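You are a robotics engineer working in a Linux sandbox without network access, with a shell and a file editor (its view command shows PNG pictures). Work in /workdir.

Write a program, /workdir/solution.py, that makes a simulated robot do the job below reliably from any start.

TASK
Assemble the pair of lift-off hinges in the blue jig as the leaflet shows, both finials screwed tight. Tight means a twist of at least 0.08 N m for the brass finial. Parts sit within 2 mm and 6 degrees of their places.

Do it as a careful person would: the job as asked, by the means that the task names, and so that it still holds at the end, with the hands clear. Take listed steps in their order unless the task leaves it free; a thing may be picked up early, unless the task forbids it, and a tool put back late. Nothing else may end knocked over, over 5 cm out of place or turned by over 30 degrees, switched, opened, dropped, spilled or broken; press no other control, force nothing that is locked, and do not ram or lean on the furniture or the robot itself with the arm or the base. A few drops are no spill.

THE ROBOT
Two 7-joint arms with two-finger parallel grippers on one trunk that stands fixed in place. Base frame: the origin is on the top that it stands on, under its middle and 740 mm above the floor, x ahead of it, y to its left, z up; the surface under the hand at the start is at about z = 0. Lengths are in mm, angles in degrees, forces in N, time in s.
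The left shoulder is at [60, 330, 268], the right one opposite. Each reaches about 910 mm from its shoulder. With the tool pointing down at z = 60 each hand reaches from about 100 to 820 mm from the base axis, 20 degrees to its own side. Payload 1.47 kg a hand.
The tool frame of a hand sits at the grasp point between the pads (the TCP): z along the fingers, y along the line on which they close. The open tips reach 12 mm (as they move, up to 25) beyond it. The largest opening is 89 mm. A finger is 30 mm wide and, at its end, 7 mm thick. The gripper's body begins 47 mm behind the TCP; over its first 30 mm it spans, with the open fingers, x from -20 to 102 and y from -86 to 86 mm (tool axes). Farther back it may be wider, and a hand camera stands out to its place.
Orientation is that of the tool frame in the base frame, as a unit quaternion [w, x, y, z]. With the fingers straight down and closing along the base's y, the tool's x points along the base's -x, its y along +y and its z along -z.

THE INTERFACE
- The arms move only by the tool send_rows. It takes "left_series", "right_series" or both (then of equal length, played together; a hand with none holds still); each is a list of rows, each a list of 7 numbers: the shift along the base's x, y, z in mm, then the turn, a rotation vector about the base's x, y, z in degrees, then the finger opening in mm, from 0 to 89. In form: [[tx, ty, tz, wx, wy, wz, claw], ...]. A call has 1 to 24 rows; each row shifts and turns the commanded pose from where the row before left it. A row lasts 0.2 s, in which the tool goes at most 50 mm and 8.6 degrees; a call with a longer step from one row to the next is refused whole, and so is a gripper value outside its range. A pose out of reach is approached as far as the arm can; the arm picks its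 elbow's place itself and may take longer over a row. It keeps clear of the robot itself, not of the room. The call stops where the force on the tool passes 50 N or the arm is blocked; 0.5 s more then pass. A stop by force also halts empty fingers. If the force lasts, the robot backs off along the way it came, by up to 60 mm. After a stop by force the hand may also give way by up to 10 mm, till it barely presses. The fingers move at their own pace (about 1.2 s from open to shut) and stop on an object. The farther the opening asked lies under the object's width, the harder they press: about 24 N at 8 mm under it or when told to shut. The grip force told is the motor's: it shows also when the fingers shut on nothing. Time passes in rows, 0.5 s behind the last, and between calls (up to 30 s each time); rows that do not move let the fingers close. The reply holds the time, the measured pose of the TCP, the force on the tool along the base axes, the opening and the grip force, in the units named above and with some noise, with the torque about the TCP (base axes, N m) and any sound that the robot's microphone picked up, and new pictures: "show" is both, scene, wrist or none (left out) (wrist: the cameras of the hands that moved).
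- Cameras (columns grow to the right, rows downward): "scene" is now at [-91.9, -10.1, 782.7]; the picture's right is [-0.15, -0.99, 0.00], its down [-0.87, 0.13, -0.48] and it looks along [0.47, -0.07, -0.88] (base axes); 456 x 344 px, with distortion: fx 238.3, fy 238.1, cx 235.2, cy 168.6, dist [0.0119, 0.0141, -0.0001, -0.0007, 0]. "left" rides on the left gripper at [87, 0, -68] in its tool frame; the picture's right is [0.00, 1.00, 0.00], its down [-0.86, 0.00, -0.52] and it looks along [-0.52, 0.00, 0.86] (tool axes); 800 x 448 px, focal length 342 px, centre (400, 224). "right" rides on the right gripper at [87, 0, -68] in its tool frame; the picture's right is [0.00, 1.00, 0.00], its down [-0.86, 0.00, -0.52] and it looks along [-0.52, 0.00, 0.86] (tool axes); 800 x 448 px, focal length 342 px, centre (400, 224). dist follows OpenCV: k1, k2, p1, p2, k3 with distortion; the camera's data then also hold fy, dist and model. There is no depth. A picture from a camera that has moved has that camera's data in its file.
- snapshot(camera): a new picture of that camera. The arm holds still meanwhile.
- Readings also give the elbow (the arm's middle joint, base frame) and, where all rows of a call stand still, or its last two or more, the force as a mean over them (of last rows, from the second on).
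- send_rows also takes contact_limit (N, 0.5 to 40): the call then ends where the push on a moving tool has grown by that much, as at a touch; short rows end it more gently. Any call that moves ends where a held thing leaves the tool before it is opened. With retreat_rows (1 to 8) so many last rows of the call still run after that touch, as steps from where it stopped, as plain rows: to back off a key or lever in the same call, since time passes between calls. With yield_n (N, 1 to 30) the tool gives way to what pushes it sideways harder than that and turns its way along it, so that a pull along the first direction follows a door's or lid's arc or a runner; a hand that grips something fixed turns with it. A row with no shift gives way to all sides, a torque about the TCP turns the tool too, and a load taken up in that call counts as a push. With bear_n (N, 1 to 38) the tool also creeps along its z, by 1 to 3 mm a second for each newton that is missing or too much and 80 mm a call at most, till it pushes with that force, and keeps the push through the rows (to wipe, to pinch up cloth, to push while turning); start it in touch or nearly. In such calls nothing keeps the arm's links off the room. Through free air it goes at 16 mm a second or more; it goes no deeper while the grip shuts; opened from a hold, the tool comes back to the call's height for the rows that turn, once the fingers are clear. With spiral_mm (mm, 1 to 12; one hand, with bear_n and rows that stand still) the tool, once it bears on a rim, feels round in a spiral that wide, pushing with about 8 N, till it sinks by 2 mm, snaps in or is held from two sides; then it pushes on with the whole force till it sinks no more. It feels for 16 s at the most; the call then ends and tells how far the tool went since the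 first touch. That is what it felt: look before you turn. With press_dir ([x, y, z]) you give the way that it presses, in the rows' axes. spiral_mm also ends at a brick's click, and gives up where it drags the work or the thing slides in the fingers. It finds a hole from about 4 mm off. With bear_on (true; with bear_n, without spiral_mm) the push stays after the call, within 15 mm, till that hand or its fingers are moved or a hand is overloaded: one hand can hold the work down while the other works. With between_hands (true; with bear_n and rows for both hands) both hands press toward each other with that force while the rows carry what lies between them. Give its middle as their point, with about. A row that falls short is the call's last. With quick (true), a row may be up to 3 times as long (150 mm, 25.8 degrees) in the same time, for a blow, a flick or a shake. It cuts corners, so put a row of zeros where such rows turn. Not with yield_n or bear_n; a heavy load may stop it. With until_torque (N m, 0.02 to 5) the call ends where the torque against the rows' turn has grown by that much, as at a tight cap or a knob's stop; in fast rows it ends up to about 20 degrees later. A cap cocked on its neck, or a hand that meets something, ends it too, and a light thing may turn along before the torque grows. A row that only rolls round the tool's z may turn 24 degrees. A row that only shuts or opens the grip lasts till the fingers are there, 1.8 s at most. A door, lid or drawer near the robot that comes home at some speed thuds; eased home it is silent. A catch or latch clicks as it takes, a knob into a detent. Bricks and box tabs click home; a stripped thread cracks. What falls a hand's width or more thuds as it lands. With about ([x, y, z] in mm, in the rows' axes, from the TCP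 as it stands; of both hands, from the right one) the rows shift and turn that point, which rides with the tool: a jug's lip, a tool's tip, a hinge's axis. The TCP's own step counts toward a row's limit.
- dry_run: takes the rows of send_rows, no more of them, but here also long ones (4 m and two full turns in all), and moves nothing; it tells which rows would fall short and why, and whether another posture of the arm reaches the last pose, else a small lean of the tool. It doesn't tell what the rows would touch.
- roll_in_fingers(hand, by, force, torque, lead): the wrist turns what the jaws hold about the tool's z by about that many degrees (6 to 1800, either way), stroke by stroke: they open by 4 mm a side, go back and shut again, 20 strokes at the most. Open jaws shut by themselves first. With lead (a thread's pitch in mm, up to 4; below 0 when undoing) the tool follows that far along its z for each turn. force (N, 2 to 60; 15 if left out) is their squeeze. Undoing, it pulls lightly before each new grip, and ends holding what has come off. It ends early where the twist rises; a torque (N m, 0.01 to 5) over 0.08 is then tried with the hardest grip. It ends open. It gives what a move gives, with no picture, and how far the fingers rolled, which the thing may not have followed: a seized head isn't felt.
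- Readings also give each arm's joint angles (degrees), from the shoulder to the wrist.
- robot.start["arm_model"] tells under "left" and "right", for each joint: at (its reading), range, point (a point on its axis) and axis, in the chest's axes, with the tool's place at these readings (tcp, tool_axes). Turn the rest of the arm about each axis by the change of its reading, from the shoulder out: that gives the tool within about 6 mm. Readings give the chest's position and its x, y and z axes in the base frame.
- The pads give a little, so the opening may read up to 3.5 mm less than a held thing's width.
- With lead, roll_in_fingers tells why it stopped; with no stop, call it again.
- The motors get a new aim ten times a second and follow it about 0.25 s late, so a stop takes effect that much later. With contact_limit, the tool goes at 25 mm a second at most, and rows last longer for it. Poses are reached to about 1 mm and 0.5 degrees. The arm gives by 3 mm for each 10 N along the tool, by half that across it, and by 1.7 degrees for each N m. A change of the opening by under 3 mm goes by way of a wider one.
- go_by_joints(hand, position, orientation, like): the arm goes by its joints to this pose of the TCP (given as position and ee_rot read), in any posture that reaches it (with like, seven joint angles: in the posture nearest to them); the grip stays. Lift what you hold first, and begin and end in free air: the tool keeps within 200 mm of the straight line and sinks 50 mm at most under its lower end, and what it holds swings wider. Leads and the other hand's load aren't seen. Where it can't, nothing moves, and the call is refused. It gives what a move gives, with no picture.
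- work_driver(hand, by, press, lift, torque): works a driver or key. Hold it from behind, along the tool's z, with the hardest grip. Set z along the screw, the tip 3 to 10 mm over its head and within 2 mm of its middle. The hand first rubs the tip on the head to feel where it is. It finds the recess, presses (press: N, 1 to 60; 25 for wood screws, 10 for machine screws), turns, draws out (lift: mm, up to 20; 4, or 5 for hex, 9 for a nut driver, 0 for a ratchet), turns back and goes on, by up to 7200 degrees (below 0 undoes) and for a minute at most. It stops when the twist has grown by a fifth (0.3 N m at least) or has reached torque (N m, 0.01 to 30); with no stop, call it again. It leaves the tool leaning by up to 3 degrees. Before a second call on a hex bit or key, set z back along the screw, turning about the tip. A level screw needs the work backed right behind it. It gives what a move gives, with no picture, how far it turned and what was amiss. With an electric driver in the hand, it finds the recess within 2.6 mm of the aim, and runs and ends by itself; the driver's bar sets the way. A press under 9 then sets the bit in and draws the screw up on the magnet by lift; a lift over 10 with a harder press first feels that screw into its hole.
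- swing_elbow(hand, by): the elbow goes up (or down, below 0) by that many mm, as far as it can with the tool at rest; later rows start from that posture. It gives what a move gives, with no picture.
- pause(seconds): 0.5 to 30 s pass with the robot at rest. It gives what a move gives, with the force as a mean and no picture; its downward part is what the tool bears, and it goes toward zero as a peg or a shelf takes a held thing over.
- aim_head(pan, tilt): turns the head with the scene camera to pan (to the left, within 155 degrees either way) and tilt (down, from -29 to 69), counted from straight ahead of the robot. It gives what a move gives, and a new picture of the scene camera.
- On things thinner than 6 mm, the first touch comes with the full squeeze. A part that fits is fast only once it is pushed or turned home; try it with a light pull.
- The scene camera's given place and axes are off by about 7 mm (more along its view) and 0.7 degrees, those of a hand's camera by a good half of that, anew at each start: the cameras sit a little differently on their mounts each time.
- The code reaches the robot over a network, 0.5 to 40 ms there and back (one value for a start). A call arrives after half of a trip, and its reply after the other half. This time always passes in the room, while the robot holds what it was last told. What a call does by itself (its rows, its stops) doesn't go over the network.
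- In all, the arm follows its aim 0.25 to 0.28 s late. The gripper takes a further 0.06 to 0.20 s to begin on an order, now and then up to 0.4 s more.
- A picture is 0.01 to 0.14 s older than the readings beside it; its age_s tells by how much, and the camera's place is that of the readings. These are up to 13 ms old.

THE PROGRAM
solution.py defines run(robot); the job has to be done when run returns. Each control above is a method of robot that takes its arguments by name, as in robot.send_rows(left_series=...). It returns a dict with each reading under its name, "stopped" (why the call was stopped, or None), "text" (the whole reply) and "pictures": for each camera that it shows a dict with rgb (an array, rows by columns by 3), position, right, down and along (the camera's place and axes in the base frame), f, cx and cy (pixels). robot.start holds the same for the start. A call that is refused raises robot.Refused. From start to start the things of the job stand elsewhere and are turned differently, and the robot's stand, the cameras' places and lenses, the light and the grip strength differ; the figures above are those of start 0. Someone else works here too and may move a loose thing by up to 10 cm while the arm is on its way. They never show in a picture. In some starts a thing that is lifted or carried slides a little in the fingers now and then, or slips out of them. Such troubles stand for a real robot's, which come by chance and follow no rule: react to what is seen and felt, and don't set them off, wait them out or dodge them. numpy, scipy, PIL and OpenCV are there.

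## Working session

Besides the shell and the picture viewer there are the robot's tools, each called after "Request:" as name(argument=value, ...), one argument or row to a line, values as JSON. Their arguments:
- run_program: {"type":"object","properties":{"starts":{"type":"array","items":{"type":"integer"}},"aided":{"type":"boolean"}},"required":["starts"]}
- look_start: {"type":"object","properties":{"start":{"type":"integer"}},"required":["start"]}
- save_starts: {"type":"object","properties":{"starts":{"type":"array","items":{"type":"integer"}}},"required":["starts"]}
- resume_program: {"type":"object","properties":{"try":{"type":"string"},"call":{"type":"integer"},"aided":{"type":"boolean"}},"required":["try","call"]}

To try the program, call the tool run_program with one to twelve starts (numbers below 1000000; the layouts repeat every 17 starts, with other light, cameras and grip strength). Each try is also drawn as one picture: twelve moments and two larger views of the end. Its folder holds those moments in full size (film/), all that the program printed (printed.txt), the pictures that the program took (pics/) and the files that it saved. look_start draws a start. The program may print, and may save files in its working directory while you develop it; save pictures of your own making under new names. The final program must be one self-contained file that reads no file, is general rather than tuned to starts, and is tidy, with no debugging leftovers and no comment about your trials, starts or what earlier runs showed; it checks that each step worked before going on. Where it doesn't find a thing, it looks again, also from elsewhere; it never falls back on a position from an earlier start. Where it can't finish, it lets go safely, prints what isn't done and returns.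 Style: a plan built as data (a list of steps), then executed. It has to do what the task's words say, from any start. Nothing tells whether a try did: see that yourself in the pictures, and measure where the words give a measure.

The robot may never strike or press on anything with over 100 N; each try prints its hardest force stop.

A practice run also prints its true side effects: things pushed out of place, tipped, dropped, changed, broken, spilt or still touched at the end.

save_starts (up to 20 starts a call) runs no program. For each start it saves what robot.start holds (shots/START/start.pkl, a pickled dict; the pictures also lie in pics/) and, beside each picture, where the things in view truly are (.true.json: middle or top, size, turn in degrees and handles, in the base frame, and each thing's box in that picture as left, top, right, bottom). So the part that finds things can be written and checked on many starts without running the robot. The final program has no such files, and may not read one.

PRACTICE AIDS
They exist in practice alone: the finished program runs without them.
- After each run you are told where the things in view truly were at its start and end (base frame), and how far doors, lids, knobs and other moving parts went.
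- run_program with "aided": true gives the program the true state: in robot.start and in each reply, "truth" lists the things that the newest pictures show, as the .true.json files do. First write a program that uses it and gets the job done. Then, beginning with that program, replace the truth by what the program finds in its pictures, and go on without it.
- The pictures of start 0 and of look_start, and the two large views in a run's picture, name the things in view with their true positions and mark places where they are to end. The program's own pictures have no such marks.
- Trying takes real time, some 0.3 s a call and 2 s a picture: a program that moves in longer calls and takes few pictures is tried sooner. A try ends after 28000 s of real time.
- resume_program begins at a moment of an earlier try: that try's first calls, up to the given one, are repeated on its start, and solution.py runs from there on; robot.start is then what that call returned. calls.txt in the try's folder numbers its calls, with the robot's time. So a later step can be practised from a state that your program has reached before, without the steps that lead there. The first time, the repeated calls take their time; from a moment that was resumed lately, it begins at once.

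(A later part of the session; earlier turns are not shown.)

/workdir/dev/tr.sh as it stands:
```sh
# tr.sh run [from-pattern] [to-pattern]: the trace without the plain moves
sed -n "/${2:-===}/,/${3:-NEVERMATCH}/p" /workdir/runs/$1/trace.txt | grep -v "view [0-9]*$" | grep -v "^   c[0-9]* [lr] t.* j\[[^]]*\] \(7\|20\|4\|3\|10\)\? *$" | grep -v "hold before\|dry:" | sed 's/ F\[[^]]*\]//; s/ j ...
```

```bash
cd /workdir && cat src/80_job.py; cat dev/trace.py
```

```text
# ---------------------------------------------------------------- handling the parts

HOVER = 45.0
TIGHT = 0.12                                    # N m, with a margin over the twist that is asked for
DETOUR = {FIT: 0, PASS: 3, STAND: 6, SHIFT: 11}
IN_FINGERS = (3, 0.1, 0.05, 0.1, 0.05, 0.1)     # the slack of a part that has not slid, in the tool's axes
SLID = (5, 0.3, 5, 1, 10, 1)


def pads(width):
    """The middle of the pads' ends, in the tool's axes."""
    return Pose(None, (0, 0, tip_reach(width) - 8))


def settled(planned, seen, width):
    """A hold as shutting fingers leave it: centred and squared by them, and otherwise as seen."""
    slide = pads(width).step_to(seen @ planned.inv() @ pads(width)) * (1, 0, 1, 0, 1, 0)
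    return pads(width).nudged(slide) @ pads(width).inv() @ planned


class Job:
    def __init__(self, robot):
        self.robot, self.bench, self.random = robot, Bench(), np.random.default_rng(3)
        self.crew = Crew(robot, self.bench)

    # Taking hold

    def room_for(self, grasp, part, others):
        """How far the hand stays from other things on its way down to a grasp; 0 if there is no way."""
        room = 8.0
        for opening, height in ((grasp.width, 2.5), *((grasp.opening, height) for height in (2.5, 10, 25, HOVER))):
            hand = Body("hand", hand_shape(round(opening)), grasp.tool.shifted(height * Z))
            if hand.heights.min() < 1 or opening > grasp.width and hand.room([part], 3) < 3:
                return 0
            room = hand.room(others, room)
            if room < 1.2:
                return 0
        return room

    def station_poses(self, arm, part, hold):
        """The tool's poses that put a part so held in its place, with the fingers astride the plates; the best first."""
        tools = [part.goal @ Pose(turn(Z, spin)) @ hold.inv() for spin in ((0,) if "leaf" in part.kind else (90, 270))]
        return sorted(tools, key=arm.strain)

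    def ways_to_take(self, part, body, others):
        """The ranks, arms and grasps for a part that lies like body; the best first."""
        ways = []
        for grasp in grasps_of(body):
            ranks = [(DETOUR[grasp.use] + grasp.cost + arm.strain(grasp.tool) + norm(arm.wrist(grasp.tool)) / 500, arm)
                     for arm in self.crew.arms]
            ways += [(rank + (grasp.use == FIT and arm.strain(self.station_poses(arm, part, grasp.hold)[0])), arm, grasp)
                     for rank, arm in ranks]
        rooms = ((way, self.room_for(way[2], body, others)) for way in sorted(ways, key=lambda way: way[0]))
        ways = [(rank + 4 / room + 0.4 * part.failures * self.random.random(), arm, grasp)
                for (rank, arm, grasp), room in itertools.islice((pair for pair in rooms if pair[1]), 40)]
        return sorted(ways, key=lambda way: way[0])

    def take(self, part):
        """Shuts a hand on the part where it lies."""
        others = self.bench.obstacles(part)
        ways = self.ways_to_take(part, part, others)
        rows, (arm, _, _, grasp) = self.crew.reach_for((arm, grasp.tool.shifted(HOVER * Z), [grasp.tool], grasp) for _, arm, grasp in ways)
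        arm.grip(grasp.opening)
        arm.go(rows)
        part.sure = False
        seen = Search(part.kind, [arm.look()], self.bench.known(part), part.middle).confirm(part.pose, FLAT)
        if seen.merit < 0.35 or norm(seen.middle - part.middle) > 4:
            raise Trouble(f"the {part.name} is not where it was")
        change = seen.pose @ part.pose.inv()
        tool, part.pose = Pose(grasp.tool.R, change.at(grasp.tool.p)), change @ grasp.part_pose
        grazing = Body("hand", hand_shape(round(grasp.width)), tool).room([self.bench.table, *others]) < 0.8
        arm.creep(tool.shifted(18 * Z), 0.8)
        arm.creep(tool.shifted(6 * Z), 0.4)
        if arm.feel(tool.shifted(-3 * grazing * Z), 4, 1.5):
            if arm.pose.p[2] > tool.p[2] + 4:
                raise Trouble(f"the fingers met something on their way to the {part.name}")
            arm.move(arm.aim.shifted((tip_reach(grasp.width) - tip_reach(grasp.opening) + 0.1) * Z))
        self.clasp(arm, part, grasp)
        if grasp.use == FIT:
            self.check_hold(arm, [arm.look()])
        return arm

    def clasp(self, arm, part, grasp):
        arm.grip(0)
        if not max(1.5, grasp.width - 4) < arm.opening < grasp.width + 2.5:
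            arm.grip(grasp.opening)
            raise Trouble(f"the fingers did not shut on the {part.name} as they should")
        arm.load, arm.use, arm.hold = part, grasp.use, settled(grasp.hold, arm.pose.inv() @ part.pose, grasp.width)

    def lift(self, arm):
        """Draws a part that was just taken out of what it stood in."""
        if arm.feel(arm.aim.shifted(35 * Z), 20, 5):
            self.let_go(arm)
            raise Trouble("the part does not come free")

    def let_go(self, arm):
        arm.load = None
        arm.grip(arm.opening + 14)

    def fit_hold(self, arm, views, slack, slide=(0, 0, 0)):
        """The held part fitted to pictures, the first of them by its own hand, from a slide (x, z, tilt) on."""
        tool, (x, z, tilt) = views[0].tool, slide
        pivot = tool @ pads(arm.opening)
        slid = pivot.nudged(vec(x, 0, z, 0, tilt, 0))
        body = arm.load.moved(slid @ pivot.inv() @ tool @ arm.hold, slack, slid)
        hand = Body("hand", hand_shape(round(arm.opening), False), tool)
        fit([body], views, (6, 4, 2, 2), [hand], spacing=1.5, depth_slack=4)
        return body

    def check_hold(self, arm, views):
        """Finds how the part lies in the fingers. Its own hand's picture tells enough only if it has not slid."""
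        best = self.fit_hold(arm, views, SLID if views[1:] else IN_FINGERS)
        for scale in (1, 2, 3) if views[1:] else ():
            for slide in scale * np.array(list(itertools.product((0, -3, 3), (0, 3), (0, -4, 4))))[1:]:
                best = max(best, self.fit_hold(arm, views, SLID, slide), key=lambda body: body.support + 0.02 * (body is best))
            if best.support > 0.6:
                break
        if best.support > 0.4:
            arm.hold = views[0].tool.inv() @ best.pose
            arm.load.pose = arm.pose @ arm.hold
        arm.hold_view = views[0]
        return best

    # Turning a part upright

    def meetings(self, giver, taker):
        """Poses for both hands, and the taker's spin, at which a long part can change hands; the best first."""
        part, options = giver.load, []
        in_hand = axes_from(giver.hold.R[:, 2], Z)
        for x, swing, slope in itertools.product((300, 350), (0, 20, -20, 40, -40), (45, 30, 60)):
            R = axes_from(turn(Z, swing) @ turn(X, taker.side * (slope - 90)) @ Z, -Z) @ in_hand.T
            tool = Pose(R, vec(x, 0, 225) - R @ giver.hold.at(part.shape.middle))
            for spin in (0, 180) if "leaf" in part.kind else range(0, 360, 45):
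                grip = tool_from_above(part.kind, spin)
                taking = tool @ giver.hold @ grip
                rank = (giver.strain(tool) + taker.strain(taking) + ("leaf" in part.kind) * spin / 400
                        + taker.strain(self.station_poses(taker, part, grip.inv())[0]))
                options.append((rank + 0.2 * part.failures * self.random.random(), tool, taking, grip))
        for _, tool, taking, grip in sorted(options, key=lambda option: option[0]):
            hand = Body("hand", hand_shape(25), taking)
            if self.crew.room(giver, tool) >= 15 and hand.room(giver.bodies(tool)[:1] + self.bench.obstacles(part)) >= 12:
                if taker.can_follow(taker.sweep([taking.nudged(vec(0, 0, -90, 0, 0, 0)), taking])):
                    yield giver, tool, [], grip

    def hand_over(self, giver):
        """The other hand takes the part by its upper end."""
        part, taker = giver.load, self.crew.other(giver)
        self.crew.park(taker)
        giver.use = SHIFT if part.failures % 3 == 2 else PASS
        rows, (_, _, _, grip) = self.crew.reach_for(self.meetings(giver, taker))
        giver.go(rows)

        def behind(distance):
            return (part.pose @ grip).nudged(vec(0, 0, -distance, 0, 0, 0))

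        width = FROM_ABOVE[part.kind][2]
        taker.grip(width + 21)
        taker.go(self.crew.reach_for([(taker, behind(100), [behind(0)])])[0])
        try:
            views = [giver.look(), taker.look()]
            self.check_hold(giver, views)
            giver.grip(0)
            taker.move(behind(50), 15)
            self.check_hold(giver, [giver.look(), taker.look(), views[1]])
            giver.grip(0)
            taker.creep(behind(30), 0.8)
            taker.creep(behind(0))
            self.clasp(taker, part, Grasp(FIT, behind(0), part.pose, width, 0))
        except Trouble:
            taker.move(taker.aim.nudged(vec(0, 0, -70, 0, 0, 0)), 15)
            raise
        self.let_go(giver)
        giver.move(giver.aim.nudged(vec(0, 0, -60, 0, 0, 0)), 12)
        self.check_hold(taker, [taker.look(), giver.look()])
        self.crew.park(giver)

    def free_places(self, arm):
        """Tool poses that set the load down on the table with room to take it again; the best first."""
        part, bench = arm.load, self.bench
        others, axis = bench.obstacles(part) + bench.hinges(), part.pose.R[:, 2]
        R = rotation_between(axis, Z if arm.use in (FIT, STAND) else axis * (1, 1, 0)) @ part.pose.R
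        resting = part.moved(Pose(R, -R @ part.shape.middle))
        resting.pose = resting.pose.shifted(-resting.heights.min() * Z)
        grasps = sorted((grasp for grasp in grasps_of(resting) if grasp.use < SHIFT), key=lambda grasp: DETOUR[grasp.use] + grasp.cost)
        grasps = list(itertools.islice((grasp for grasp in grasps if self.room_for(grasp, resting, [])), 3))
        spots = bench.jig.p * (1, 1, 0) + [(x, y, 0) for x in range(-200, 151, 25) for y in range(-400, 401, 25)]
        spare = np.min([body.gap(spots + 10 * Z) for body in others], axis=0) - np.ptp(part.shape.bounds, axis=0).max() / 2
        costs = [25 / np.clip(clear, 1, 60) + norm(spot - part.middle) / 600 for spot, clear in zip(spots, spare)]
        options = []
        for i, yaw in itertools.product([i for i in np.argsort(costs)[:60] if spare[i] > 18], range(0, 360, 30)):
            move = Pose(turn(Z, yaw), spots[i])
            later = min((taker.strain(move @ grasp.tool) for grasp in grasps for taker in self.crew.arms), default=0)
            options.append((costs[i] + arm.strain(move @ resting.pose @ arm.hold.inv()) + later, move))
        for _, move in sorted(options, key=lambda option: option[0]):
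            tool, body = move @ resting.pose @ arm.hold.inv(), part.moved(move @ resting.pose)
            again = (Grasp(grasp.use, move @ grasp.tool, body.pose, grasp.width, 0) for grasp in grasps)
            if Body("hand", hand_shape(round(arm.opening + 14)), tool).room(others) >= 10:
                if not grasps or any(self.room_for(grasp, body, others) > 5 for grasp in again):
                    yield arm, tool.shifted(25 * Z), [tool]

    def set_down(self, arm):
        part = arm.load
        rows, (_, above, _) = self.crew.reach_for(self.free_places(arm))
        arm.go(rows)
        arm.feel(above.shifted(-19 * Z), 3, 4) or arm.feel(above.shifted(-35 * Z), 2.5, 1)
        self.let_go(arm)
        arm.feel(arm.aim.shifted(35 * Z), 7, 5)
        part.sure = False

    def fetch(self, part):
        """Gets the part into a hand, held for assembly; or returns None if it turns out to be in its place."""
        for _ in range(10):
            arm = self.crew.holder(part)
            if arm is None:
                if not part.sure:
                    self.crew.find(part)
                if self.in_place(part):
                    return None
                self.lift(self.take(part))
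            elif arm.use == FIT:
                return arm
            elif arm.use == PASS:
                self.hand_over(arm)
            else:
                self.set_down(arm)
        raise Trouble(f"the {part.name} cannot be taken as assembly needs it")

    # Assembly

    def in_place(self, part):
        aside, above, angle = part.off_goal()
        return aside < 2.5 and -2.5 < above < (6 if part.kind == "finial" else 2.5) and angle < 6

    def carry_to_station(self, arm):
        """Brings the part over its place. Returns the tool's pose that would put it there, and how far aside the hinge is."""
        part, others = arm.load, self.bench.obstacles(arm.load)
        tools = [tool for tool in self.station_poses(arm, part, arm.hold) if arm.bodies(tool.shifted(Z))[0].room(others) > 0.5]
        rows, (_, _, (tool,)) = self.crew.reach_for((arm, tool.shifted((part.entry + 30) * Z), [tool]) for tool in tools)
        goal = tool @ arm.hold
        arm.go(rows)
        views = [arm.look()]
        if part.misses or drift(part.moved(views[0].tool @ arm.hold), views[0], arm.hold_view) > 0.8:
            side_view = self.crew.side_view(arm)
            arm.grip(0)
            views = [arm.look(), side_view]
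        self.check_hold(arm, views)
        aside = self.bench.measure_hinge(part.side, views, [part, *arm.bodies(arm.pose)[:1]])
        return goal @ arm.hold.inv(), aside + turn(Z, 137 * part.misses) @ X * min(0.5 * part.misses, 1.5)

    def lower(self, arm, tool, aside):
        """Lowers the part onto its place till it rests. Tells how far short of it that is."""
        part, entering = arm.load, tool.shifted(aside + arm.load.entry * Z)
        past_plate = -3 * part.side * self.bench.jig.R[:, 1] * (part.kind in ("ring", "door leaf"))
        arm.creep(entering.shifted(17 * Z + past_plate), 0.8)
        arm.creep(entering.shifted(7 * Z + past_plate), 0.4)
        arm.creep(entering.shifted(3 * Z), 0.4)
        if part.kind == "finial":
            arm.feel(entering.shifted(-8 * Z), 5, 1)
        elif not arm.feel(entering.shifted(-8 * Z), 10, 2):
            arm.feel(tool.shifted(-0.5 * Z), 10, 3)
        return arm.pose.p[2] - tool.p[2]

    def withdraw(self, arm):
        part = arm.load
        part.misses += 1
        self.lift(arm)
        raise Trouble(f"the {part.name} does not enter")

    def seat(self, part):
        arm = self.fetch(part)
        if arm:
            short = self.lower(arm, *self.carry_to_station(arm))
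            if short > 12:
                self.withdraw(arm)
            self.let_go(arm)
            part.sure = False
            arm.move(arm.aim.shifted(65 * Z), 15)
            views = [arm.look()]
            goal = part.goal.shifted(self.bench.measure_hinge(part.side, views, [part]))
            seen = Search(part.kind, views, self.bench.known(part), part.middle).confirm(goal, (0.3, 0.3, 3, 0.1, 0.1, 1))
            part.pose = seen.pose
            if seen.merit < CONVINCING or not self.in_place(part):
                self.crew.find(part)
        if not self.in_place(part):
            raise Trouble(f"the {part.name} is not in its place")
        part.done = True

    def screw(self, part):
        arm = self.fetch(part)
        if arm:
            short = self.lower(arm, *self.carry_to_station(arm))
            if not 1 < short < 7:
                self.withdraw(arm)
        else:
            arm = self.take(part)
        arm.load, part.sure = None, False
        for _ in range(4):
            arm.read(self.robot.roll_in_fingers(hand=arm.name, by=720, lead=1.1, torque=TIGHT))
            arm.aim, arm.claw = arm.pose, arm.opening
            if arm.stopped:
                break
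        tight = "rose to the torque" in (arm.stopped or "")
        arm.move(arm.aim.shifted(45 * Z), 15)
        self.crew.find(part)
        if not (tight and self.in_place(part) and part.off_goal()[1] < 2):
            raise Trouble(f"the {part.name} is not tight")
        part.done = True

    def check(self, frame):
        """Measures what shows of a finished hinge."""
        shown = [part for part in self.bench.parts.values() if part.side == frame.side and part.kind != "pin"]
        views = self.crew.look_round(self.bench.parts["ring", frame.side])
        bodies = [part.moved(part.pose, (1, 1, 1, 1, 1, 2)) for part in shown]
        fit(bodies, views, (6, 4, 2, 2), self.bench.fixtures[:1], spacing=1.5)
        for part, body in zip(shown, bodies):
            part.pose, part.support = body.pose, body.support
        for part in shown:
            aside, above, angle = part.off_goal()
            if max(aside, abs(above)) > 2 or angle > 6:
                raise Trouble(f"the {part.name} is off its place")

    # Preparation

    def survey(self):
        crew, bench = self.crew, self.bench
        for arm in crew.arms:
            crew.park(arm)
        scene = next((view for view in crew.scene() if bench.glimpse_jig(view)), None)
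        if scene is None:
            raise Trouble("the jig is nowhere to be seen")
        views = crew.overview()
        bench.measure_fixtures(views)
        bench.measure_leaflet(views, scene)
        bench.list_parts(views)

    def make_room(self, part):
        """Moves a loose part that the hinges would stand on, or would keep the hands from."""
        for _ in range(3):
            if not self.crew.holder(part):
                if not part.sure:
                    self.crew.find(part)
                hinges = self.bench.hinges()
                now, later = (min((way[0] for way in self.ways_to_take(part, part, self.bench.obstacles(part) + more)), default=99)
                              for more in ([], hinges))
                if part.room(hinges) > 8 and later < now + 0.7:
                    return
                self.lift(self.take(part))
            self.set_down(self.crew.holder(part))
        raise Trouble(f"the {part.name} stays in the way")

    def attempt(self, step, *parts):
        """Does a step, trying anew after trouble. Tells whether it worked."""
        stuck = False
        for count in range(8):
            try:
                for arm in self.crew.arms * stuck:
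                    self.crew.park(arm)
                if count % 3 == 2 and parts and not self.crew.holder(parts[0]):
                    self.bench.review(self.crew.overview())
                getattr(self, step)(*parts)
                return True
            except (Trouble, self.robot.Refused) as trouble:
                print(f"{step}: {trouble}")
                stuck = isinstance(trouble, Stuck)
                for part in parts:
                    part.sure, part.failures = False, part.failures + 1
        return False

    def leave(self):
        """Puts down what a hand still holds, and takes both hands clear."""
        for arm in self.crew.arms:
            if arm.load:
                self.set_down(arm)
        for arm in self.crew.arms:
            self.crew.park(arm)


SIDES = (1, -1)
PLAN = [("survey",)]
PLAN += [("make_room", (kind, side)) for kind in ("finial", "door leaf") for side in SIDES]
PLAN += [("seat", (kind, side)) for kind in ("frame leaf", "pin", "ring", "door leaf") for side in SIDES]
PLAN += [("screw", ("finial", side)) for side in SIDES]
PLAN += [("check", ("frame leaf", side)) for side in SIDES]


def run(robot):
    job = Job(robot)
    for number, (step, *keys) in enumerate(PLAN):
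        if not job.attempt(step, *(job.bench.parts[key] for key in keys)):
            print("Not done:", ", ".join(" ".join([step, *(name_of(*key) for key in keys)]) for step, *keys in PLAN[number:]))
            break
    job.attempt("leave")


# ---- development tracing (not part of the final program)
import pickle, time, builtins, traceback
np.set_printoptions(suppress=True, precision=2, linewidth=200)
LOG=[]; EVENTS=[]; _T=open('trace.txt','w'); _t0=time.time(); STATE=dict(calls=0,truth=[],job=None)
def say(*a):
    builtins.print(*a,file=_T,flush=True)
def print(*a):
    say('!!',*a); builtins.print(f"[c{STATE['calls']}]",*a)
def P(p): return f"{np.round(p.p,1)} r{np.round(to_rotvec(p.R),1)}"
class Spy:
    def __init__(s,robot): s._r=robot
    def __getattr__(s,n):
        v=getattr(s._r,n)
        if n in('start','Refused'): return v
        def call(**k):
            STATE['calls']+=1
            r=v(**k)
            if n=='dry_run' and 'every row is in reach' not in r['text']: say('      dry:',r['text'].replace(' hand would fall short','').replace(' (1 is at the shoulder)','').split('(',1)[-1][:110].replace('\n',' '))
            if n=='roll_in_fingers': say('   roll',STATE['calls'],{a:b for a,b in r.items() if not a.startswith(('left_','right_','chest','head','text','pictures','truth'))},r[k['hand']+'_position'])
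            if r.get('truth'): STATE['truth']=r['truth']
            return r
        return call
_follow=Arm.follow
def follow(s,poses,**k):
    try: return _follow(s,poses,**k)
    finally:
        r=s.last; e=s.pose.p-poses[-1].p; sw,tw=swing_and_twist(s.pose.R)
        say(f"   c{STATE['calls']} {s.name[0]} t{r['time']} n{len(poses)} p{np.round(s.pose.p,1)} y{tw*s.side%360:.0f} l{norm(sw):.0f} e{np.round(e,1)} F{r[s.name+'_wrist_force']} w{s.opening} j{[round(j) for j in s.joints]}",*k.values(),'TOUCH' if 'changed by as much' in (s.stopped or '') else (s.stopped or '')[:190],{a:b for a,b in r.items() if not a.startswith(('left','right','chest','head','time','text','pictures','truth','stopped'))} or '')
Arm.follow=follow
_read=Arm.read
def read(s,r): s.last=r; _read(s,r)
Arm.read=read
_View=View.__init__
def vinit(s,picture,calibration,opening=None):
    _View(s,picture,calibration,opening); s.index=len(LOG); job=STATE['job']
    LOG.append(dict(pic={k:v for k,v in picture.items() if k!='rgb'},png=cv2.imencode('.png',np.asarray(picture['rgb']))[1],cal=calibration,opening=opening,call=STATE['calls'],truth=STATE['truth'],
        parts={k:(p.pose.R,p.pose.p,p.done) for k,p in job.bench.parts.items()},
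        arms=[(a.pose.R,a.pose.p,a.opening,a.load and (a.load.kind,a.load.side,a.hold.R,a.hold.p,a.use)) for a in job.crew.arms]))
    say(f'   c{STATE["calls"]} view {s.index}')
View.__init__=vinit
def true_of(b):
    T=[t for t in STATE['truth'] if b.kind in t['name']]
    if not T: return ''
    t=min(T,key=lambda t:norm(b.middle-t['centre'])); return f"| true {t['centre']} yaw {t['yaw']} tilt {t['tilt']}"
def B(b): return f"{b.kind} mid {b.middle.round(1)} tilt {angle_between(b.pose.R[:,2],Z):.1f} az {math.degrees(math.atan2(b.pose.R[1,2],b.pose.R[0,2])):.0f} sup {b.support:.2f} merit {b.merit:.2f}"
def wrap(cls,name,before=None,after=None):
    f=getattr(cls,name)
    def g(s,*a,**k):
        t=time.process_time()
        if before: say(before(s,*a))
        r=f(s,*a,**k)
        if after: say(after(s,r,*a),f'({time.process_time()-t:.1f}s)')
        return r
    setattr(cls,name,g)
_depth=[0]
_judge,_part_at=Search.judge,Search.part_at
def judge(s,pose,*a,**k):
    b=_judge(s,pose,*a,**k)
    if not _depth[0] and s.views: say('      judge',[v.index for v in s.views],B(b),'moved',(b.middle-pose.at(b.shape.middle)).round(1))
    return b
def part_at(s,spot):
    _depth[0]+=1
    try: b=_part_at(s,spot)
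    finally: _depth[0]-=1
    say('      spot',spot.round(0),[v.index for v in s.views],B(b)); return b
Search.judge,Search.part_at=judge,part_at
wrap(Job,'attempt',lambda s,step,*p:f"=== {step} {[x.name for x in p]} c{STATE['calls']} real {time.time()-_t0:.0f}")
wrap(Bench,'recognise',None,lambda s,r,p,*a:f"  recognise {r} {B(p)[:-20]} {true_of(p)}")
wrap(Bench,'measure_fixtures',None,lambda s,r,v:f"  jig {P(s.jig)} {[round(float(b.support),2) for b in s.fixtures]} {v[0].calibration.mount} {v[-1].calibration.mount}")
wrap(Bench,'measure_leaflet',None,lambda s,r,*a:f"  leaflet {P(s.leaflet[0].pose)}")
def hold_text(s,r,arm,V):
    return f"  hold after  {P(arm.hold)} {[v.index for v in V]} sup {r.support:.2f} mid {arm.load.middle.round(1)} tilt {angle_between(arm.load.pose.R[:,2],Z):.1f} {true_of(arm.load)}"
_drift=drift
def drift(b,v,e):
    d=_drift(b,v,e); say(f'  drift {b.kind} {v.index} {e.index} {d:.2f}'); return d
wrap(Arm,'unwind',lambda s,g:f'  unwind {s.name} from {s.pose.p.round()} {s.joints}',lambda s,r,g:f'  unwound c{STATE["calls"]} t{s.last["time"]} {s.joints} {s.stopped}')
wrap(Job,'check_hold',lambda s,arm,*a:f"  hold before {P(arm.hold)}",hold_text)
wrap(Crew,'side_view',lambda s,a:'- side view',lambda s,r,a:f'  side view {r.index} from {(r.camera.p-a.load.middle).round()}')
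wrap(Job,'clasp',lambda s,arm,p,g:f"  clasp {arm.name} use {g.use} cost {g.cost:.2f} hold {P(g.hold)}")
for n in('take','hand_over','set_down','carry_to_station'): wrap(Job,n,lambda s,*a,n=n:f"- {n}")
wrap(Bench,'measure_hinge',None,lambda s,r,*a:f'  hinge aside {r.round(1)}')
wrap(Crew,'find',lambda s,p:f"- find {p.name}")
wrap(Job,'lower',None,lambda s,r,arm,t,a:f"  short {r:.1f} off {(arm.pose.p-t.p).round(1)}")
wrap(Job,'check',None,lambda s,r,f:'\n'.join(f"  final {p.name} off {np.round(p.off_goal(),1)} d{(p.middle-p.goal.at(p.shape.middle)).round(1)} sup {p.support:.2f} {true_of(p)}" for p in s.bench.parts.values() if p.side==f.side and p.kind!='pin'))
_init=Job.__init__
def jinit(s,robot): _init(s,robot); STATE['job']=s
Job.__init__=jinit
def savelog():
    b=STATE['job'].bench
    for e in LOG: c=e.pop('cal'); e.update(mount=c.mount,shift=c.shift,cam=id(c))
    pickle.dump(dict(views=LOG,fixtures=[(f.pose.R,f.pose.p) for f in b.fixtures],leaflet=[(f.pose.R,f.pose.p) for f in b.leaflet]),open('log.pkl','wb'))
_run=run
def run(robot):
    try: _run(Spy(robot))
    except Exception: say(traceback.format_exc()); raise
    finally:
        builtins.print('calls',STATE['calls'],'pictures',len(LOG),'real',round(time.time()-_t0),'cpu',round(time.process_time())); savelog()
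```

Request:
run_program(
  starts=[0,2,10,13],
  aided=true,
)

```text
start 0: the program ran to its end; ended at 424 s after 297 calls; force stops 0; side effects: none; picture: runs/024_start0/film.png
truly, at the start (base frame, mm): frame leaf middle [350.0, 169.0, 58.0], turned 90.0 degrees; steel pivot pin middle [245.0, 125.0, 46.0], turned -90.0 degrees; door leaf middle [271.0, 269.0, 7.0], turned 69.0 degrees; frame leaf middle [350.0, -309.0, 58.0], turned -90.0 degrees; steel pivot pin middle [245.0, -265.0, 46.0], turned -90.0 degrees; door leaf middle [373.0, -471.0, 5.0], turned -67.0 degrees; brass finial middle [408.0, 295.0, 13.0], turned -129.0 degrees; brass finial middle [446.0, -269.0, 13.0], turned 63.0 degrees; leaflet middle [590.0, -154.0, 133.0], turned -95.0 degrees
truly, at the end (base frame, mm): frame leaf middle [330.0, 16.0, 60.0], turned 90.0 degrees; steel pivot pin middle [330.0, -5.0, 60.0], turned -135.0 degrees; brass bearing ring middle [299.0, 50.0, 13.0], turned -142.0 degrees; door leaf middle [271.0, 269.0, 7.0], turned 69.0 degrees; frame leaf middle [330.0, -156.0, 60.0], turned -91.0 degrees; steel pivot pin middle [331.0, -136.0, 60.0], turned -90.0 degrees; door leaf middle [373.0, -471.0, 5.0], turned -67.0 degrees; brass finial middle [408.0, 295.0, 13.0], turned -129.0 degrees; brass finial middle [446.0, -269.0, 13.0], turned 63.0 degrees; grooved roller middle [310.0, 460.0, 9.0], turned -90.0 degrees; grooved roller middle [242.0, 495.0, 9.0], turned -90.0 degrees; grooved roller middle [310.0, 530.0, 9.0], turned -90.0 degrees; black bridge plate middle [400.0, 520.0, 21.0], turned -90.0 degrees; grooved roller middle [242.0, 565.0, 9.0], turned -90.0 degrees; grooved roller middle [310.0, 600.0, 9.0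], turned -90.0 degrees; guide pillar middle [185.0, -770.0, 54.0], turned -90.0 degrees
[c156] seat: the left ring has slipped out of the left hand
[c167] seat: no arm finds a way there
[c207] seat: no arm finds a way there
[c219] seat: no arm finds a way there
[c231] seat: no arm finds a way there
[c271] seat: no arm finds a way there
[c283] seat: no arm finds a way there
[c295] seat: no arm finds a way there
[c295] Not done: seat left ring, seat right ring, seat left door leaf, seat right door leaf, screw left finial, screw right finial, check left frame leaf, check right frame leaf
calls 297 pictures 70 real 432 cpu 88

start 2: the program ran to its end; ended at 965 s after 609 calls; force stops 0; side effects: none; picture: runs/024_start2/film.png
truly, at the start (base frame, mm): frame leaf middle [350.0, 169.0, 58.0], turned 90.0 degrees; door leaf middle [118.0, 60.0, 5.0], turned -179.0 degrees; frame leaf middle [350.0, -309.0, 58.0], turned -90.0 degrees; door leaf middle [224.0, -432.0, 5.0], turned -68.0 degrees; brass finial middle [350.0, 316.0, 8.0], turned 179.0 degrees; brass finial middle [322.0, -76.0, 21.0], turned 141.0 degrees; leaflet middle [580.0, -103.0, 133.0], turned -97.0 degrees; grooved roller middle [310.0, 460.0, 9.0], turned -90.0 degrees
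truly, at the end (base frame, mm): frame leaf middle [330.0, 17.0, 60.0], turned 90.0 degrees; door leaf middle [330.0, -19.0, 60.0], turned -89.0 degrees; frame leaf middle [330.0, -157.0, 60.0], turned -90.0 degrees; door leaf middle [330.0, -121.0, 60.0], turned 90.0 degrees; brass finial middle [330.0, -3.0, 118.0], turned -84.0 degrees; grooved roller middle [310.0, 460.0, 9.0], turned -90.0 degrees; grooved roller middle [242.0, 495.0, 9.0], turned -90.0 degrees; grooved roller middle [310.0, 530.0, 9.0], turned -90.0 degrees; black bridge plate middle [400.0, 520.0, 21.0], turned -90.0 degrees; grooved roller middle [242.0, 565.0, 9.0], turned -90.0 degrees; grooved roller middle [310.0, 600.0, 9.0], turned -90.0 degrees; guide pillar middle [185.0, -770.0, 54.0], turned -90.0 degrees; hole punch middle [135.0, -770.0, 29.0], turned -90.0 degrees; guide pillar middle [185.0, -830.0, 54.0], turned -90.0 degrees; black thumb screw middle [83.0, -785.0, 28.0], turned -90.0 degrees; hole punch middle [135.0, -820.0, 29.0], turned -90.0 degrees
[c60] seat: the left frame leaf has slipped out of the left hand
[c369] screw: the left finial has slipped out of the left hand
[c466] screw: no arm finds a way there
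[c479] screw: no arm finds a way there
[c519] screw: no arm finds a way there
[c531] screw: no arm finds a way there
[c543] screw: no arm finds a way there
[c583] screw: no arm finds a way there
[c595] screw: no arm finds a way there
[c607] screw: no arm finds a way there
[c607] Not done: screw right finial, check left frame leaf, check right frame leaf
calls 609 pictures 128 real 865 cpu 112

start 10: the program ran to its end; ended at 777 s after 569 calls; force stops 0; side effects: none; picture: runs/024_start10/film.png
truly, at the start (base frame, mm): frame leaf middle [300.0, 269.0, 58.0], turned 90.0 degrees; door leaf middle [109.0, 138.0, 5.0], turned -6.0 degrees; frame leaf middle [300.0, -209.0, 58.0], turned -90.0 degrees; door leaf middle [216.0, 15.0, 5.0], turned 170.0 degrees; brass finial middle [305.0, -359.0, 8.0], turned 52.0 degrees; leaflet middle [536.0, 94.0, 133.0], turned -90.0 degrees
truly, at the end (base frame, mm): frame leaf middle [280.0, 117.0, 60.0], turned 89.0 degrees; brass bearing ring middle [280.0, 96.0, 60.0], turned 73.0 degrees; door leaf middle [280.0, 80.0, 60.0], turned -90.0 degrees; frame leaf middle [280.0, -57.0, 60.0], turned -89.0 degrees; steel pivot pin middle [280.0, -36.0, 60.0], turned -45.0 degrees; brass bearing ring middle [279.0, -36.0, 60.0], turned 6.0 degrees; door leaf middle [222.0, 17.0, 5.0], turned 167.0 degrees; brass finial middle [178.0, 13.0, 13.0], turned 1.0 degrees; brass finial middle [305.0, -359.0, 8.0], turned 52.0 degrees; grooved roller middle [260.0, 560.0, 9.0], turned -90.0 degrees; black bridge plate middle [350.0, 620.0, 21.0], turned -90.0 degrees; grooved roller middle [192.0, 595.0, 9.0], turned -90.0 degrees; grooved roller middle [260.0, 630.0, 9.0], turned -90.0 degrees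; grooved roller middle [192.0, 665.0, 9.0], turned -90.0 degrees; grooved roller middle [260.0, 700.0, 9.0], turned -90.0 degrees; guide pillar middle [135.0, -670.0, 54.0], turned -90.0 degrees
[c117] make_room: the fingers did not shut on the right door leaf as they should
[c238] seat: the right pin does not enter
[c272] seat: the left ring has slipped out of the left hand
[c289] seat: the left ring is not where it was
[c424] seat: no arm finds a way there
[c437] seat: no arm finds a way there
[c478] seat: no arm finds a way there
[c489] seat: no arm finds a way there
[c501] seat: no arm finds a way there
[c542] seat: no arm finds a way there
[c554] seat: no arm finds a way there
[c566] seat: no arm finds a way there
[c566] Not done: seat right door leaf, screw left finial, screw right finial, check left frame leaf, check right frame leaf
calls 569 pictures 133 real 727 cpu 115

start 13: the program ran to its end; ended at 574 s after 414 calls; force stops 0; side effects: none; picture: runs/024_start13/film.png
truly, at the start (base frame, mm): frame leaf middle [350.0, 219.0, 58.0], turned 90.0 degrees; steel pivot pin middle [245.0, 175.0, 46.0], turned -90.0 degrees; door leaf middle [179.0, 159.0, 5.0], turned -168.0 degrees; frame leaf middle [350.0, -259.0, 58.0], turned -90.0 degrees; steel pivot pin middle [245.0, -215.0, 46.0], turned -90.0 degrees; door leaf middle [284.0, -172.0, 10.0], turned -111.0 degrees; brass finial middle [417.0, 135.0, 13.0], turned -82.0 degrees; brass finial middle [414.0, -256.0, 13.0], turned -50.0 degrees; leaflet middle [577.0, 55.0, 133.0], turned -96.0 degrees; grooved roller middle [310.0, 510.0, 9.0], turned -90.0 degrees
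truly, at the end (base frame, mm): frame leaf middle [330.0, 67.0, 60.0], turned 90.0 degrees; door leaf middle [330.0, 31.0, 60.0], turned -90.0 degrees; frame leaf middle [330.0, -106.0, 60.0], turned -90.0 degrees; door leaf middle [284.0, -173.0, 5.0], turned -120.0 degrees; brass finial middle [417.0, 135.0, 13.0], turned -82.0 degrees; brass finial middle [414.0, -256.0, 13.0], turned -50.0 degrees; grooved roller middle [310.0, 510.0, 9.0], turned -90.0 degrees; grooved roller middle [242.0, 545.0, 9.0], turned -90.0 degrees; grooved roller middle [310.0, 580.0, 9.0], turned -90.0 degrees; black bridge plate middle [400.0, 570.0, 21.0], turned -90.0 degrees; grooved roller middle [242.0, 615.0, 9.0], turned -90.0 degrees; guide pillar middle [185.0, -720.0, 54.0], turned -90.0 degrees; grooved roller middle [310.0, 650.0, 9.0], turned -90.0 degrees; hole punch middle [135.0, -720.0, 29.0], turned -90.0 degrees; guide pillar middle [185.0, -780.0, 54.0], turned -90.0 degrees; black thumb screw middle [83.0, -735.0, 28.0], turned -90.0 degrees
[c242] seat: the right hand met something on its way
[c260] seat: the right hand met something on its way
[c307] seat: the right hand met something on its way
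[c330] seat: the fingers did not shut on the right door leaf as they should
[c342] seat: no arm finds a way there
[c383] seat: no arm finds a way there
[c397] seat: no arm finds a way there
[c411] seat: no arm finds a way there
[c411] Not done: seat right door leaf, screw left finial, screw right finial, check left frame leaf, check right frame leaf
calls 414 pictures 89 real 572 cpu 87
```

```bash
cd /workdir && W=200 sh dev/tr.sh 024_start0 "=== seat \['left ring" | head -60; grep -c dry: runs/024_start0/trace.txt; grep "unw" runs/024_start*/trace.txt | cut -c1-200 | head -30
```

```text
=== seat ['left ring'] c140 real 208
- take
 judge [29] ring mid [236.3 154.4 26.9] tilt 0.0 az -43 sup 0.78 merit 0.70 moved [-0.4 0.3 -0. ]
 clasp left use 0 cost 0.00 hold [ 0. 0. 26.1] r[ 0. 180. 0.]
 hold after [ 1. 0. 25.6] r[ 0. -180. 0.] [30] sup 0.73 mid [236.5 154.5 26.9] tilt 0.1 | true [237, 154, 27] yaw -98.0 tilt 0 
- carry_to_station
!! seat: the left ring has slipped out of the left hand
- find left ring
 judge [31, 33, 32] ring mid [301. 46.6 10.7] tilt 0.3 az 75 sup 0.41 merit 0.26 moved [0. 0.9 0.7]
 spot [296. 48. 11.] [31, 32, 33] ring mid [298.4 50. 14.1] tilt 38.9 az -152 sup 0.60 merit 0.43
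 recognise True ring mid [298.4 50. 14.1] tilt 38.9 az -152 | true [299, 50, 13] yaw -142.0 tilt 0 
- take
!! seat: no arm finds a way there
 judge [35, 36, 39, 38, 37] ring mid [298.5 50. 13.6] tilt 38.9 az -152 sup 0.60 merit 0.45 moved [ 0.1 -0. -0.4]
 recognise True ring mid [298.5 50. 13.6] tilt 38.9 az -152 | true [299, 50, 13] yaw -142.0 tilt 0 
 judge [42, 45, 41, 44, 40] ring mid [ 246.8 -302.8 26.5] tilt 0.1 az 86 sup 0.83 merit 0.71 moved [-0.1 0.1 -0.4]
 spot [ 247. -302. 25.] [42, 41, 45, 44, 40] ring mid [ 246.8 -302.7 26.9] tilt 0.0 az 80 sup 0.82 merit 0.70
 recognise True ring mid [ 246.8 -302.8 26.5] tilt 0.1 az 86 | true [247, -303, 27] yaw -104.0 tilt 0 
 judge [39, 36, 35, 34, 37] door leaf mid [270.5 268.7 7. ] tilt 84.9 az -20 sup 0.69 merit 0.69 moved [-0.1 0.1 0.2]
 spot [280. 264. 17.] [39, 36, 34, 37, 44] door leaf mid [270.5 268.7 7.3] tilt 85.2 az -20 sup 0.70 merit 0.70
 recognise True door leaf mid [270.5 268.7 7. ] tilt 84.9 az -20 | true [271, 269, 7] yaw 69.0 tilt 85 
 judge [45, 42, 40, 41, 43] door leaf mid [ 373.3 -471.4 5.3] tilt 89.3 az -158 sup 0.71 merit 0.69 moved [-0. 0.1 -0.2]
 spot [ 369. -470. 16.] [45, 42, 40, 41, 43] door leaf mid [ 373.3 -471.4 5.4] tilt 89.2 az -158 sup 0.71 merit 0.69
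 recognise True door leaf mid [ 373.3 -471.4 5.3] tilt 89.3 az -158 | true [373, -471, 5] yaw -67.0 tilt 90 
 judge [39, 36, 35, 34, 37] finial mid [407.6 294.7 12.8] tilt 0.2 az -149 sup 0.67 merit 0.64 moved [-0. 0.2 -0.5]
 spot [407. 294. 14.] [39, 36, 35, 34, 37] finial mid [407.5 294.6 13.2] tilt 0.0 az -145 sup 0.66 merit 0.63
 recognise True finial mid [407.6 294.7 12.8] tilt 0.2 az -149 | true [408, 295, 13] yaw -129.0 tilt 0 
 judge [41, 45, 43, 40, 38] finial mid [ 446. -269.3 14. ] tilt 0.0 az 149 sup 0.75 merit 0.69 moved [-0.3 0. 0.7]
 spot [ 446. -269. 13.] [41, 45, 43, 40, 38] finial mid [ 446.1 -269.2 13.3] tilt 0.0 az -119 sup 0.72 merit 0.67
 recognise True finial mid [ 446. -269.3 14. ] tilt 0.0 az 149 | true [446, -269, 13] yaw 63.0 tilt 0 
- take
!! seat: no arm finds a way there
- find left ring
 judge [46, 48, 47] ring mid [298.5 50. 13.9] tilt 38.9 az -152 sup 0.61 merit 0.47 moved [-0. -0. 0.2]
 spot [297. 53. 16.] [46, 47, 48] ring mid [298.4 49.9 14.5] tilt 115.9 az 103 sup 0.50 merit 0.27
 recognise True ring mid [298.5 50. 13.9] tilt 38.9 az -152 | true [299, 50, 13] yaw -142.0 tilt 0 
- take
!! seat: no arm finds a way there
- find left ring
 judge [49, 51, 50] ring mid [298.4 50.2 14. ] tilt 38.9 az -151 sup 0.61 merit 0.46 moved [-0.1 0.3 0.1]
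 spot [298. 50. 13.] [49, 51, 50] ring mid [298.6 50.1 14.5] tilt 66.5 az -67 sup 0.54 merit 0.28
 recognise True ring mid [298.4 50.2 14. ] tilt 38.9 az -151 | true [299, 50, 13] yaw -142.0 tilt 0 
- take
!! seat: no arm finds a way there
 judge [53, 54, 57, 56, 55] ring mid [298.6 50. 13.8] tilt 38.8 az -151 sup 0.60 merit 0.44 moved [ 0.2 -0.3 -0.1]
 recognise True ring mid [298.6 50. 13.8] tilt 38.8 az -151 | true [299, 50, 13] yaw -142.0 tilt 0 
 judge [60, 59, 63, 62, 58] ring mid [ 246.8 -302.9 26.7] tilt 0.1 az 87 sup 0.81 merit 0.69 moved [ 0. -0.1 0.1]
 spot [ 246. -302. 26.] [60, 59, 63, 62, 58] ring mid [ 246.8 -302.8 26.9] tilt 0.0 az 74 sup 0.80 merit 0.69
 recognise True ring mid [ 246.8 -302.9 26.7] tilt 0.1 az 87 | true [247, -303, 27] yaw -104.0 tilt 0 
 judge [57, 54, 53, 52, 55] door leaf mid [270.5 268.7 7.1] tilt 84.9 az -20 sup 0.70 merit 0.69 moved [ 0. -0. 0.]
 spot [279. 264. 17.] [57, 54, 52, 55, 62] door leaf mid [270.6 268.7 7.1] tilt 85.4 az -20 sup 0.69 merit 0.68
 recognise True door leaf mid [270.5 268.7 7.1] tilt 84.9 az -20 | true [271, 269, 7] yaw 69.0 tilt 85 
 judge [63, 60, 58, 59, 61] door leaf mid [ 373.3 -471.2 5.9] tilt 89.3 az -158 sup 0.71 merit 0.70 moved [-0. 0.2 0.5]
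 spot [ 369. -470. 16.] [63, 60, 58, 59, 61] door leaf mid [ 373.3 -471.2 5.9] tilt 89.2 az -158 sup 0.71 merit 0.70
 recognise True door leaf mid [ 373.3 -471.2 5.9] tilt 89.3 az -158 | true [373, -471, 5] yaw -67.0 tilt 90 
 judge [57, 54, 53, 52, 62] finial mid [407.7 294.8 12.7] tilt 0.3 az -149 sup 0.71 merit 0.68 moved [ 0.1 0.1 -0.1]
 spot [407. 294. 14.] [57, 54, 53, 52, 62] finial mid [407.5 294.6 13.2] tilt 0.0 az -141 sup 0.70 merit 0.67
 recognise True finial mid [407.7 294.8 12.7] tilt 0.3 az -149 | true [408, 295, 13] yaw -129.0 tilt 0 
 judge [59, 63, 61, 58, 56] finial mid [ 445.9 -269.2 14.1] tilt 0.0 az -108 sup 0.74 merit 0.69 moved [-0. 0.1 0.1]
 spot [ 446. -269. 13.] [59, 63, 61, 58, 56] finial mid [ 446.1 -269.2 13.3] tilt 0.0 az -95 sup 0.72 merit 0.66
0
runs/024_start13/trace.txt:  unwind right from [ 281. -452.  319.] [62.8, -81.9, -37.1, 133.0, -42.5, 118.4, -57.1]
runs/024_start13/trace.txt:  unwound c386 t526.4 [-5.2, -47.4, -14.8, 138.6, -11.1, 88.0, -105.1] None (0.0s)
runs/024_start2/trace.txt:  unwind left from [280. 380. 320.] [-95.3, 88.4, 147.6, 135.0, -41.2, 124.9, -32.5]
runs/024_start2/trace.txt:  unwound c469 t766.3 [-10.5, -51.0, -1.4, 141.7, -1.1, 89.1, -101.6] None (0.0s)
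```

```bash
cd /workdir && cat dev/off.py dev/fake.py dev/ed.py; W=200 sh dev/tr.sh 024_start2 "=== screw \['right" | grep -v "judge\|spot" | head -50
```

```text
import os,sys,pickle,time,glob
os.system(f'cd /workdir; cat src/[1-9]*.py > /tmp/lib{os.getpid()}.tmp; mv /tmp/lib{os.getpid()}.tmp /tmp/lib0.py'); sys.path.insert(0,'/tmp'); sys.dont_write_bytecode=True
from lib0 import *
np.set_printoptions(suppress=True, precision=2, linewidth=200)
class Log:
    def __init__(s,run):
        s.d=pickle.load(open(f'/workdir/runs/{run}/log.pkl','rb')); s.cals={}; s.cache={}; s.e=s.d['views']
    def view(s,i):
        if i not in s.cache:
            e=s.e[i]; c=s.cals.setdefault(e['cam'],Calibration()); c.shift=e['shift']; c.mount=e['mount']
            s.cache[i]=View(dict(e['pic'],rgb=cv2.imdecode(e['png'],1)),c,e['opening']); s.cache[i].index=i
        return s.cache[i]
    def views(s,*I): return [s.view(i) for i in I]
    def bench(s,i):
        b=Bench(); F=[Pose(*p) for p in s.d['fixtures']]; b.jig=F[0]
        shapes=[('jig',SHAPES['jig'])]+[(k,sh(side)) for k,sh,_ in HOLDERS for side in(1,-1)]
        b.fixtures=[Body(k,sh,p) for (k,sh),p in zip(shapes,F)]; b.set_leaflet(Pose(*s.d['leaflet'][0]))
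        for k,(R,p,done) in s.e[i]['parts'].items():
            q=b.parts[k]=Part(*k,b.jig); q.pose=Pose(R,p); q.done=done
        return b
    def arms(s,i):
        return [(Pose(R,p),w,l and (l[0],l[1],Pose(l[2],l[3]),l[4])) for R,p,w,l in s.e[i]['arms']]
def B(b): return f"{b.kind} mid {b.middle.round(1)} tilt {angle_between(b.pose.R[:,2],Z):.1f} az {math.degrees(math.atan2(b.pose.R[1,2],b.pose.R[0,2])):.0f} sup {b.support:.2f} merit {b.merit:.2f}"
def P(p): return f"{np.round(p.p,1)} r{np.round(to_rotvec(p.R),1)}"
def draw(v,bodies,scale=1,im=None,col=(0,255,0),others=()):
    if im is None: im=cv2.resize(np.ascontiguousarray((255*(v.rgb[...,::-1]/255.)**0.7).astype(np.uint8)),None,fx=scale,fy=scale,interpolation=cv2.INTER_CUBIC)
    for b in bodies:
        p,_=b.shape.outline(b.pose.local(v.camera.p),1.5); p=b.pose.at(p); p=p[v.sees(p,[*bodies,*others])]
        for q in (v.project(p)+.5)*scale: im[int(q[1]),int(q[0])]=col
    return im
def crop(v,bodies,size=160,scale=2,at=None,others=()):
    im=draw(v,bodies,scale,others=others); c=v.project(bodies[0].middle if at is None else at)*scale
    return cv2.getRectSubPix(im,(size*scale,size*scale),(float(int(c[0])),float(int(c[1]))))
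def mosaic(ims,out='/tmp/m.png',cols=4):
    h=max(i.shape[0] for i in ims); w=max(i.shape[1] for i in ims); rows=-(-len(ims)//cols)
    o=np.zeros((rows*(h+2),cols*(w+2),3),np.uint8)
    for k,i in enumerate(ims): o[k//cols*(h+2):k//cols*(h+2)+i.shape[0],k%cols*(w+2):k%cols*(w+2)+i.shape[1]]=i
    cv2.imwrite(out,o)
from off import *
class Fake:
    Refused=ValueError
    def __init__(s):
        s.start=pickle.load(open('/workdir/shots/0/start.pkl','rb'))
    def dry_run(s,**k): return dict(text='every row is in reach')
def job_at(L,i):
    job=Job(Fake()); job.bench=job.crew.bench=L.bench(i)
    job.bench.limits=[]
    for arm in job.crew.arms:
        arm.pose=arm.aim=Pose(attitude(arm.side*90),(280,arm.side*np.clip(430+arm.side*job.bench.jig.p[1],380,520),320)); arm.opening=arm.claw=89; arm.joints=[0]*6+[-90]
    return job
def sub(p,a,b):
    p='/workdir/'+p; s=open(p).read(); assert s.count(a)==1,(p,a,s.count(a)); open(p,'w').write(s.replace(a,b))
def between(p,a,b,new):
    p='/workdir/'+p; s=open(p).read(); assert s.count(a)==1,(p,a,s.count(a)); i=s.index(a); j=s.index(b,i+1) if b else len(s); open(p,'w').write(s[:i]+new+s[j:])
=== screw ['right finial'] c466 real 706
- take
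!! screw: no arm finds a way there
 unwind left from [280. 380. 320.] [-95.3, 88.4, 147.6, 135, -41.2, 124.9, -32.5]
 unwound c469 t766.3 [-10.5, -51, -1.4, 141.7, -1.1, 89.1, -101.6] None 
- find right finial
 recognise True finial mid [321.8 -77. 22.4] tilt 48.0 az -108 | true [322, -76, 21] yaw 141.0 tilt 52 
- take
!! screw: no arm finds a way there
 recognise True finial mid [322.5 -77.1 22.1] tilt 48.0 az -109 | true [330, -3, 118] yaw -84.0 tilt 0 
- take
!! screw: no arm finds a way there
- find right finial
 recognise True finial mid [322.5 -76.8 22.9] tilt 48.1 az -108 | true [322, -76, 21] yaw 141.0 tilt 52 
- take
!! screw: no arm finds a way there
- find right finial
 recognise True finial mid [322.1 -77.1 23. ] tilt 48.1 az -109 | true [322, -76, 21] yaw 141.0 tilt 52 
- take
!! screw: no arm finds a way there
 recognise True finial mid [322.3 -77.1 21.4] tilt 48.1 az -109 | true [330, -3, 118] yaw -84.0 tilt 0 
- take
!! screw: no arm finds a way there
- find right finial
 recognise True finial mid [322.3 -76.8 22.5] tilt 48.2 az -109 | true [322, -76, 21] yaw 141.0 tilt 52 
- take
!! screw: no arm finds a way there
- find right finial
 recognise True finial mid [322.2 -77.2 22.6] tilt 48.3 az -109 | true [322, -76, 21] yaw 141.0 tilt 52 
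- take
!! screw: no arm finds a way there
!! Not done: screw right finial, check left frame leaf, check right frame leaf
=== leave [] c607 real 862
```

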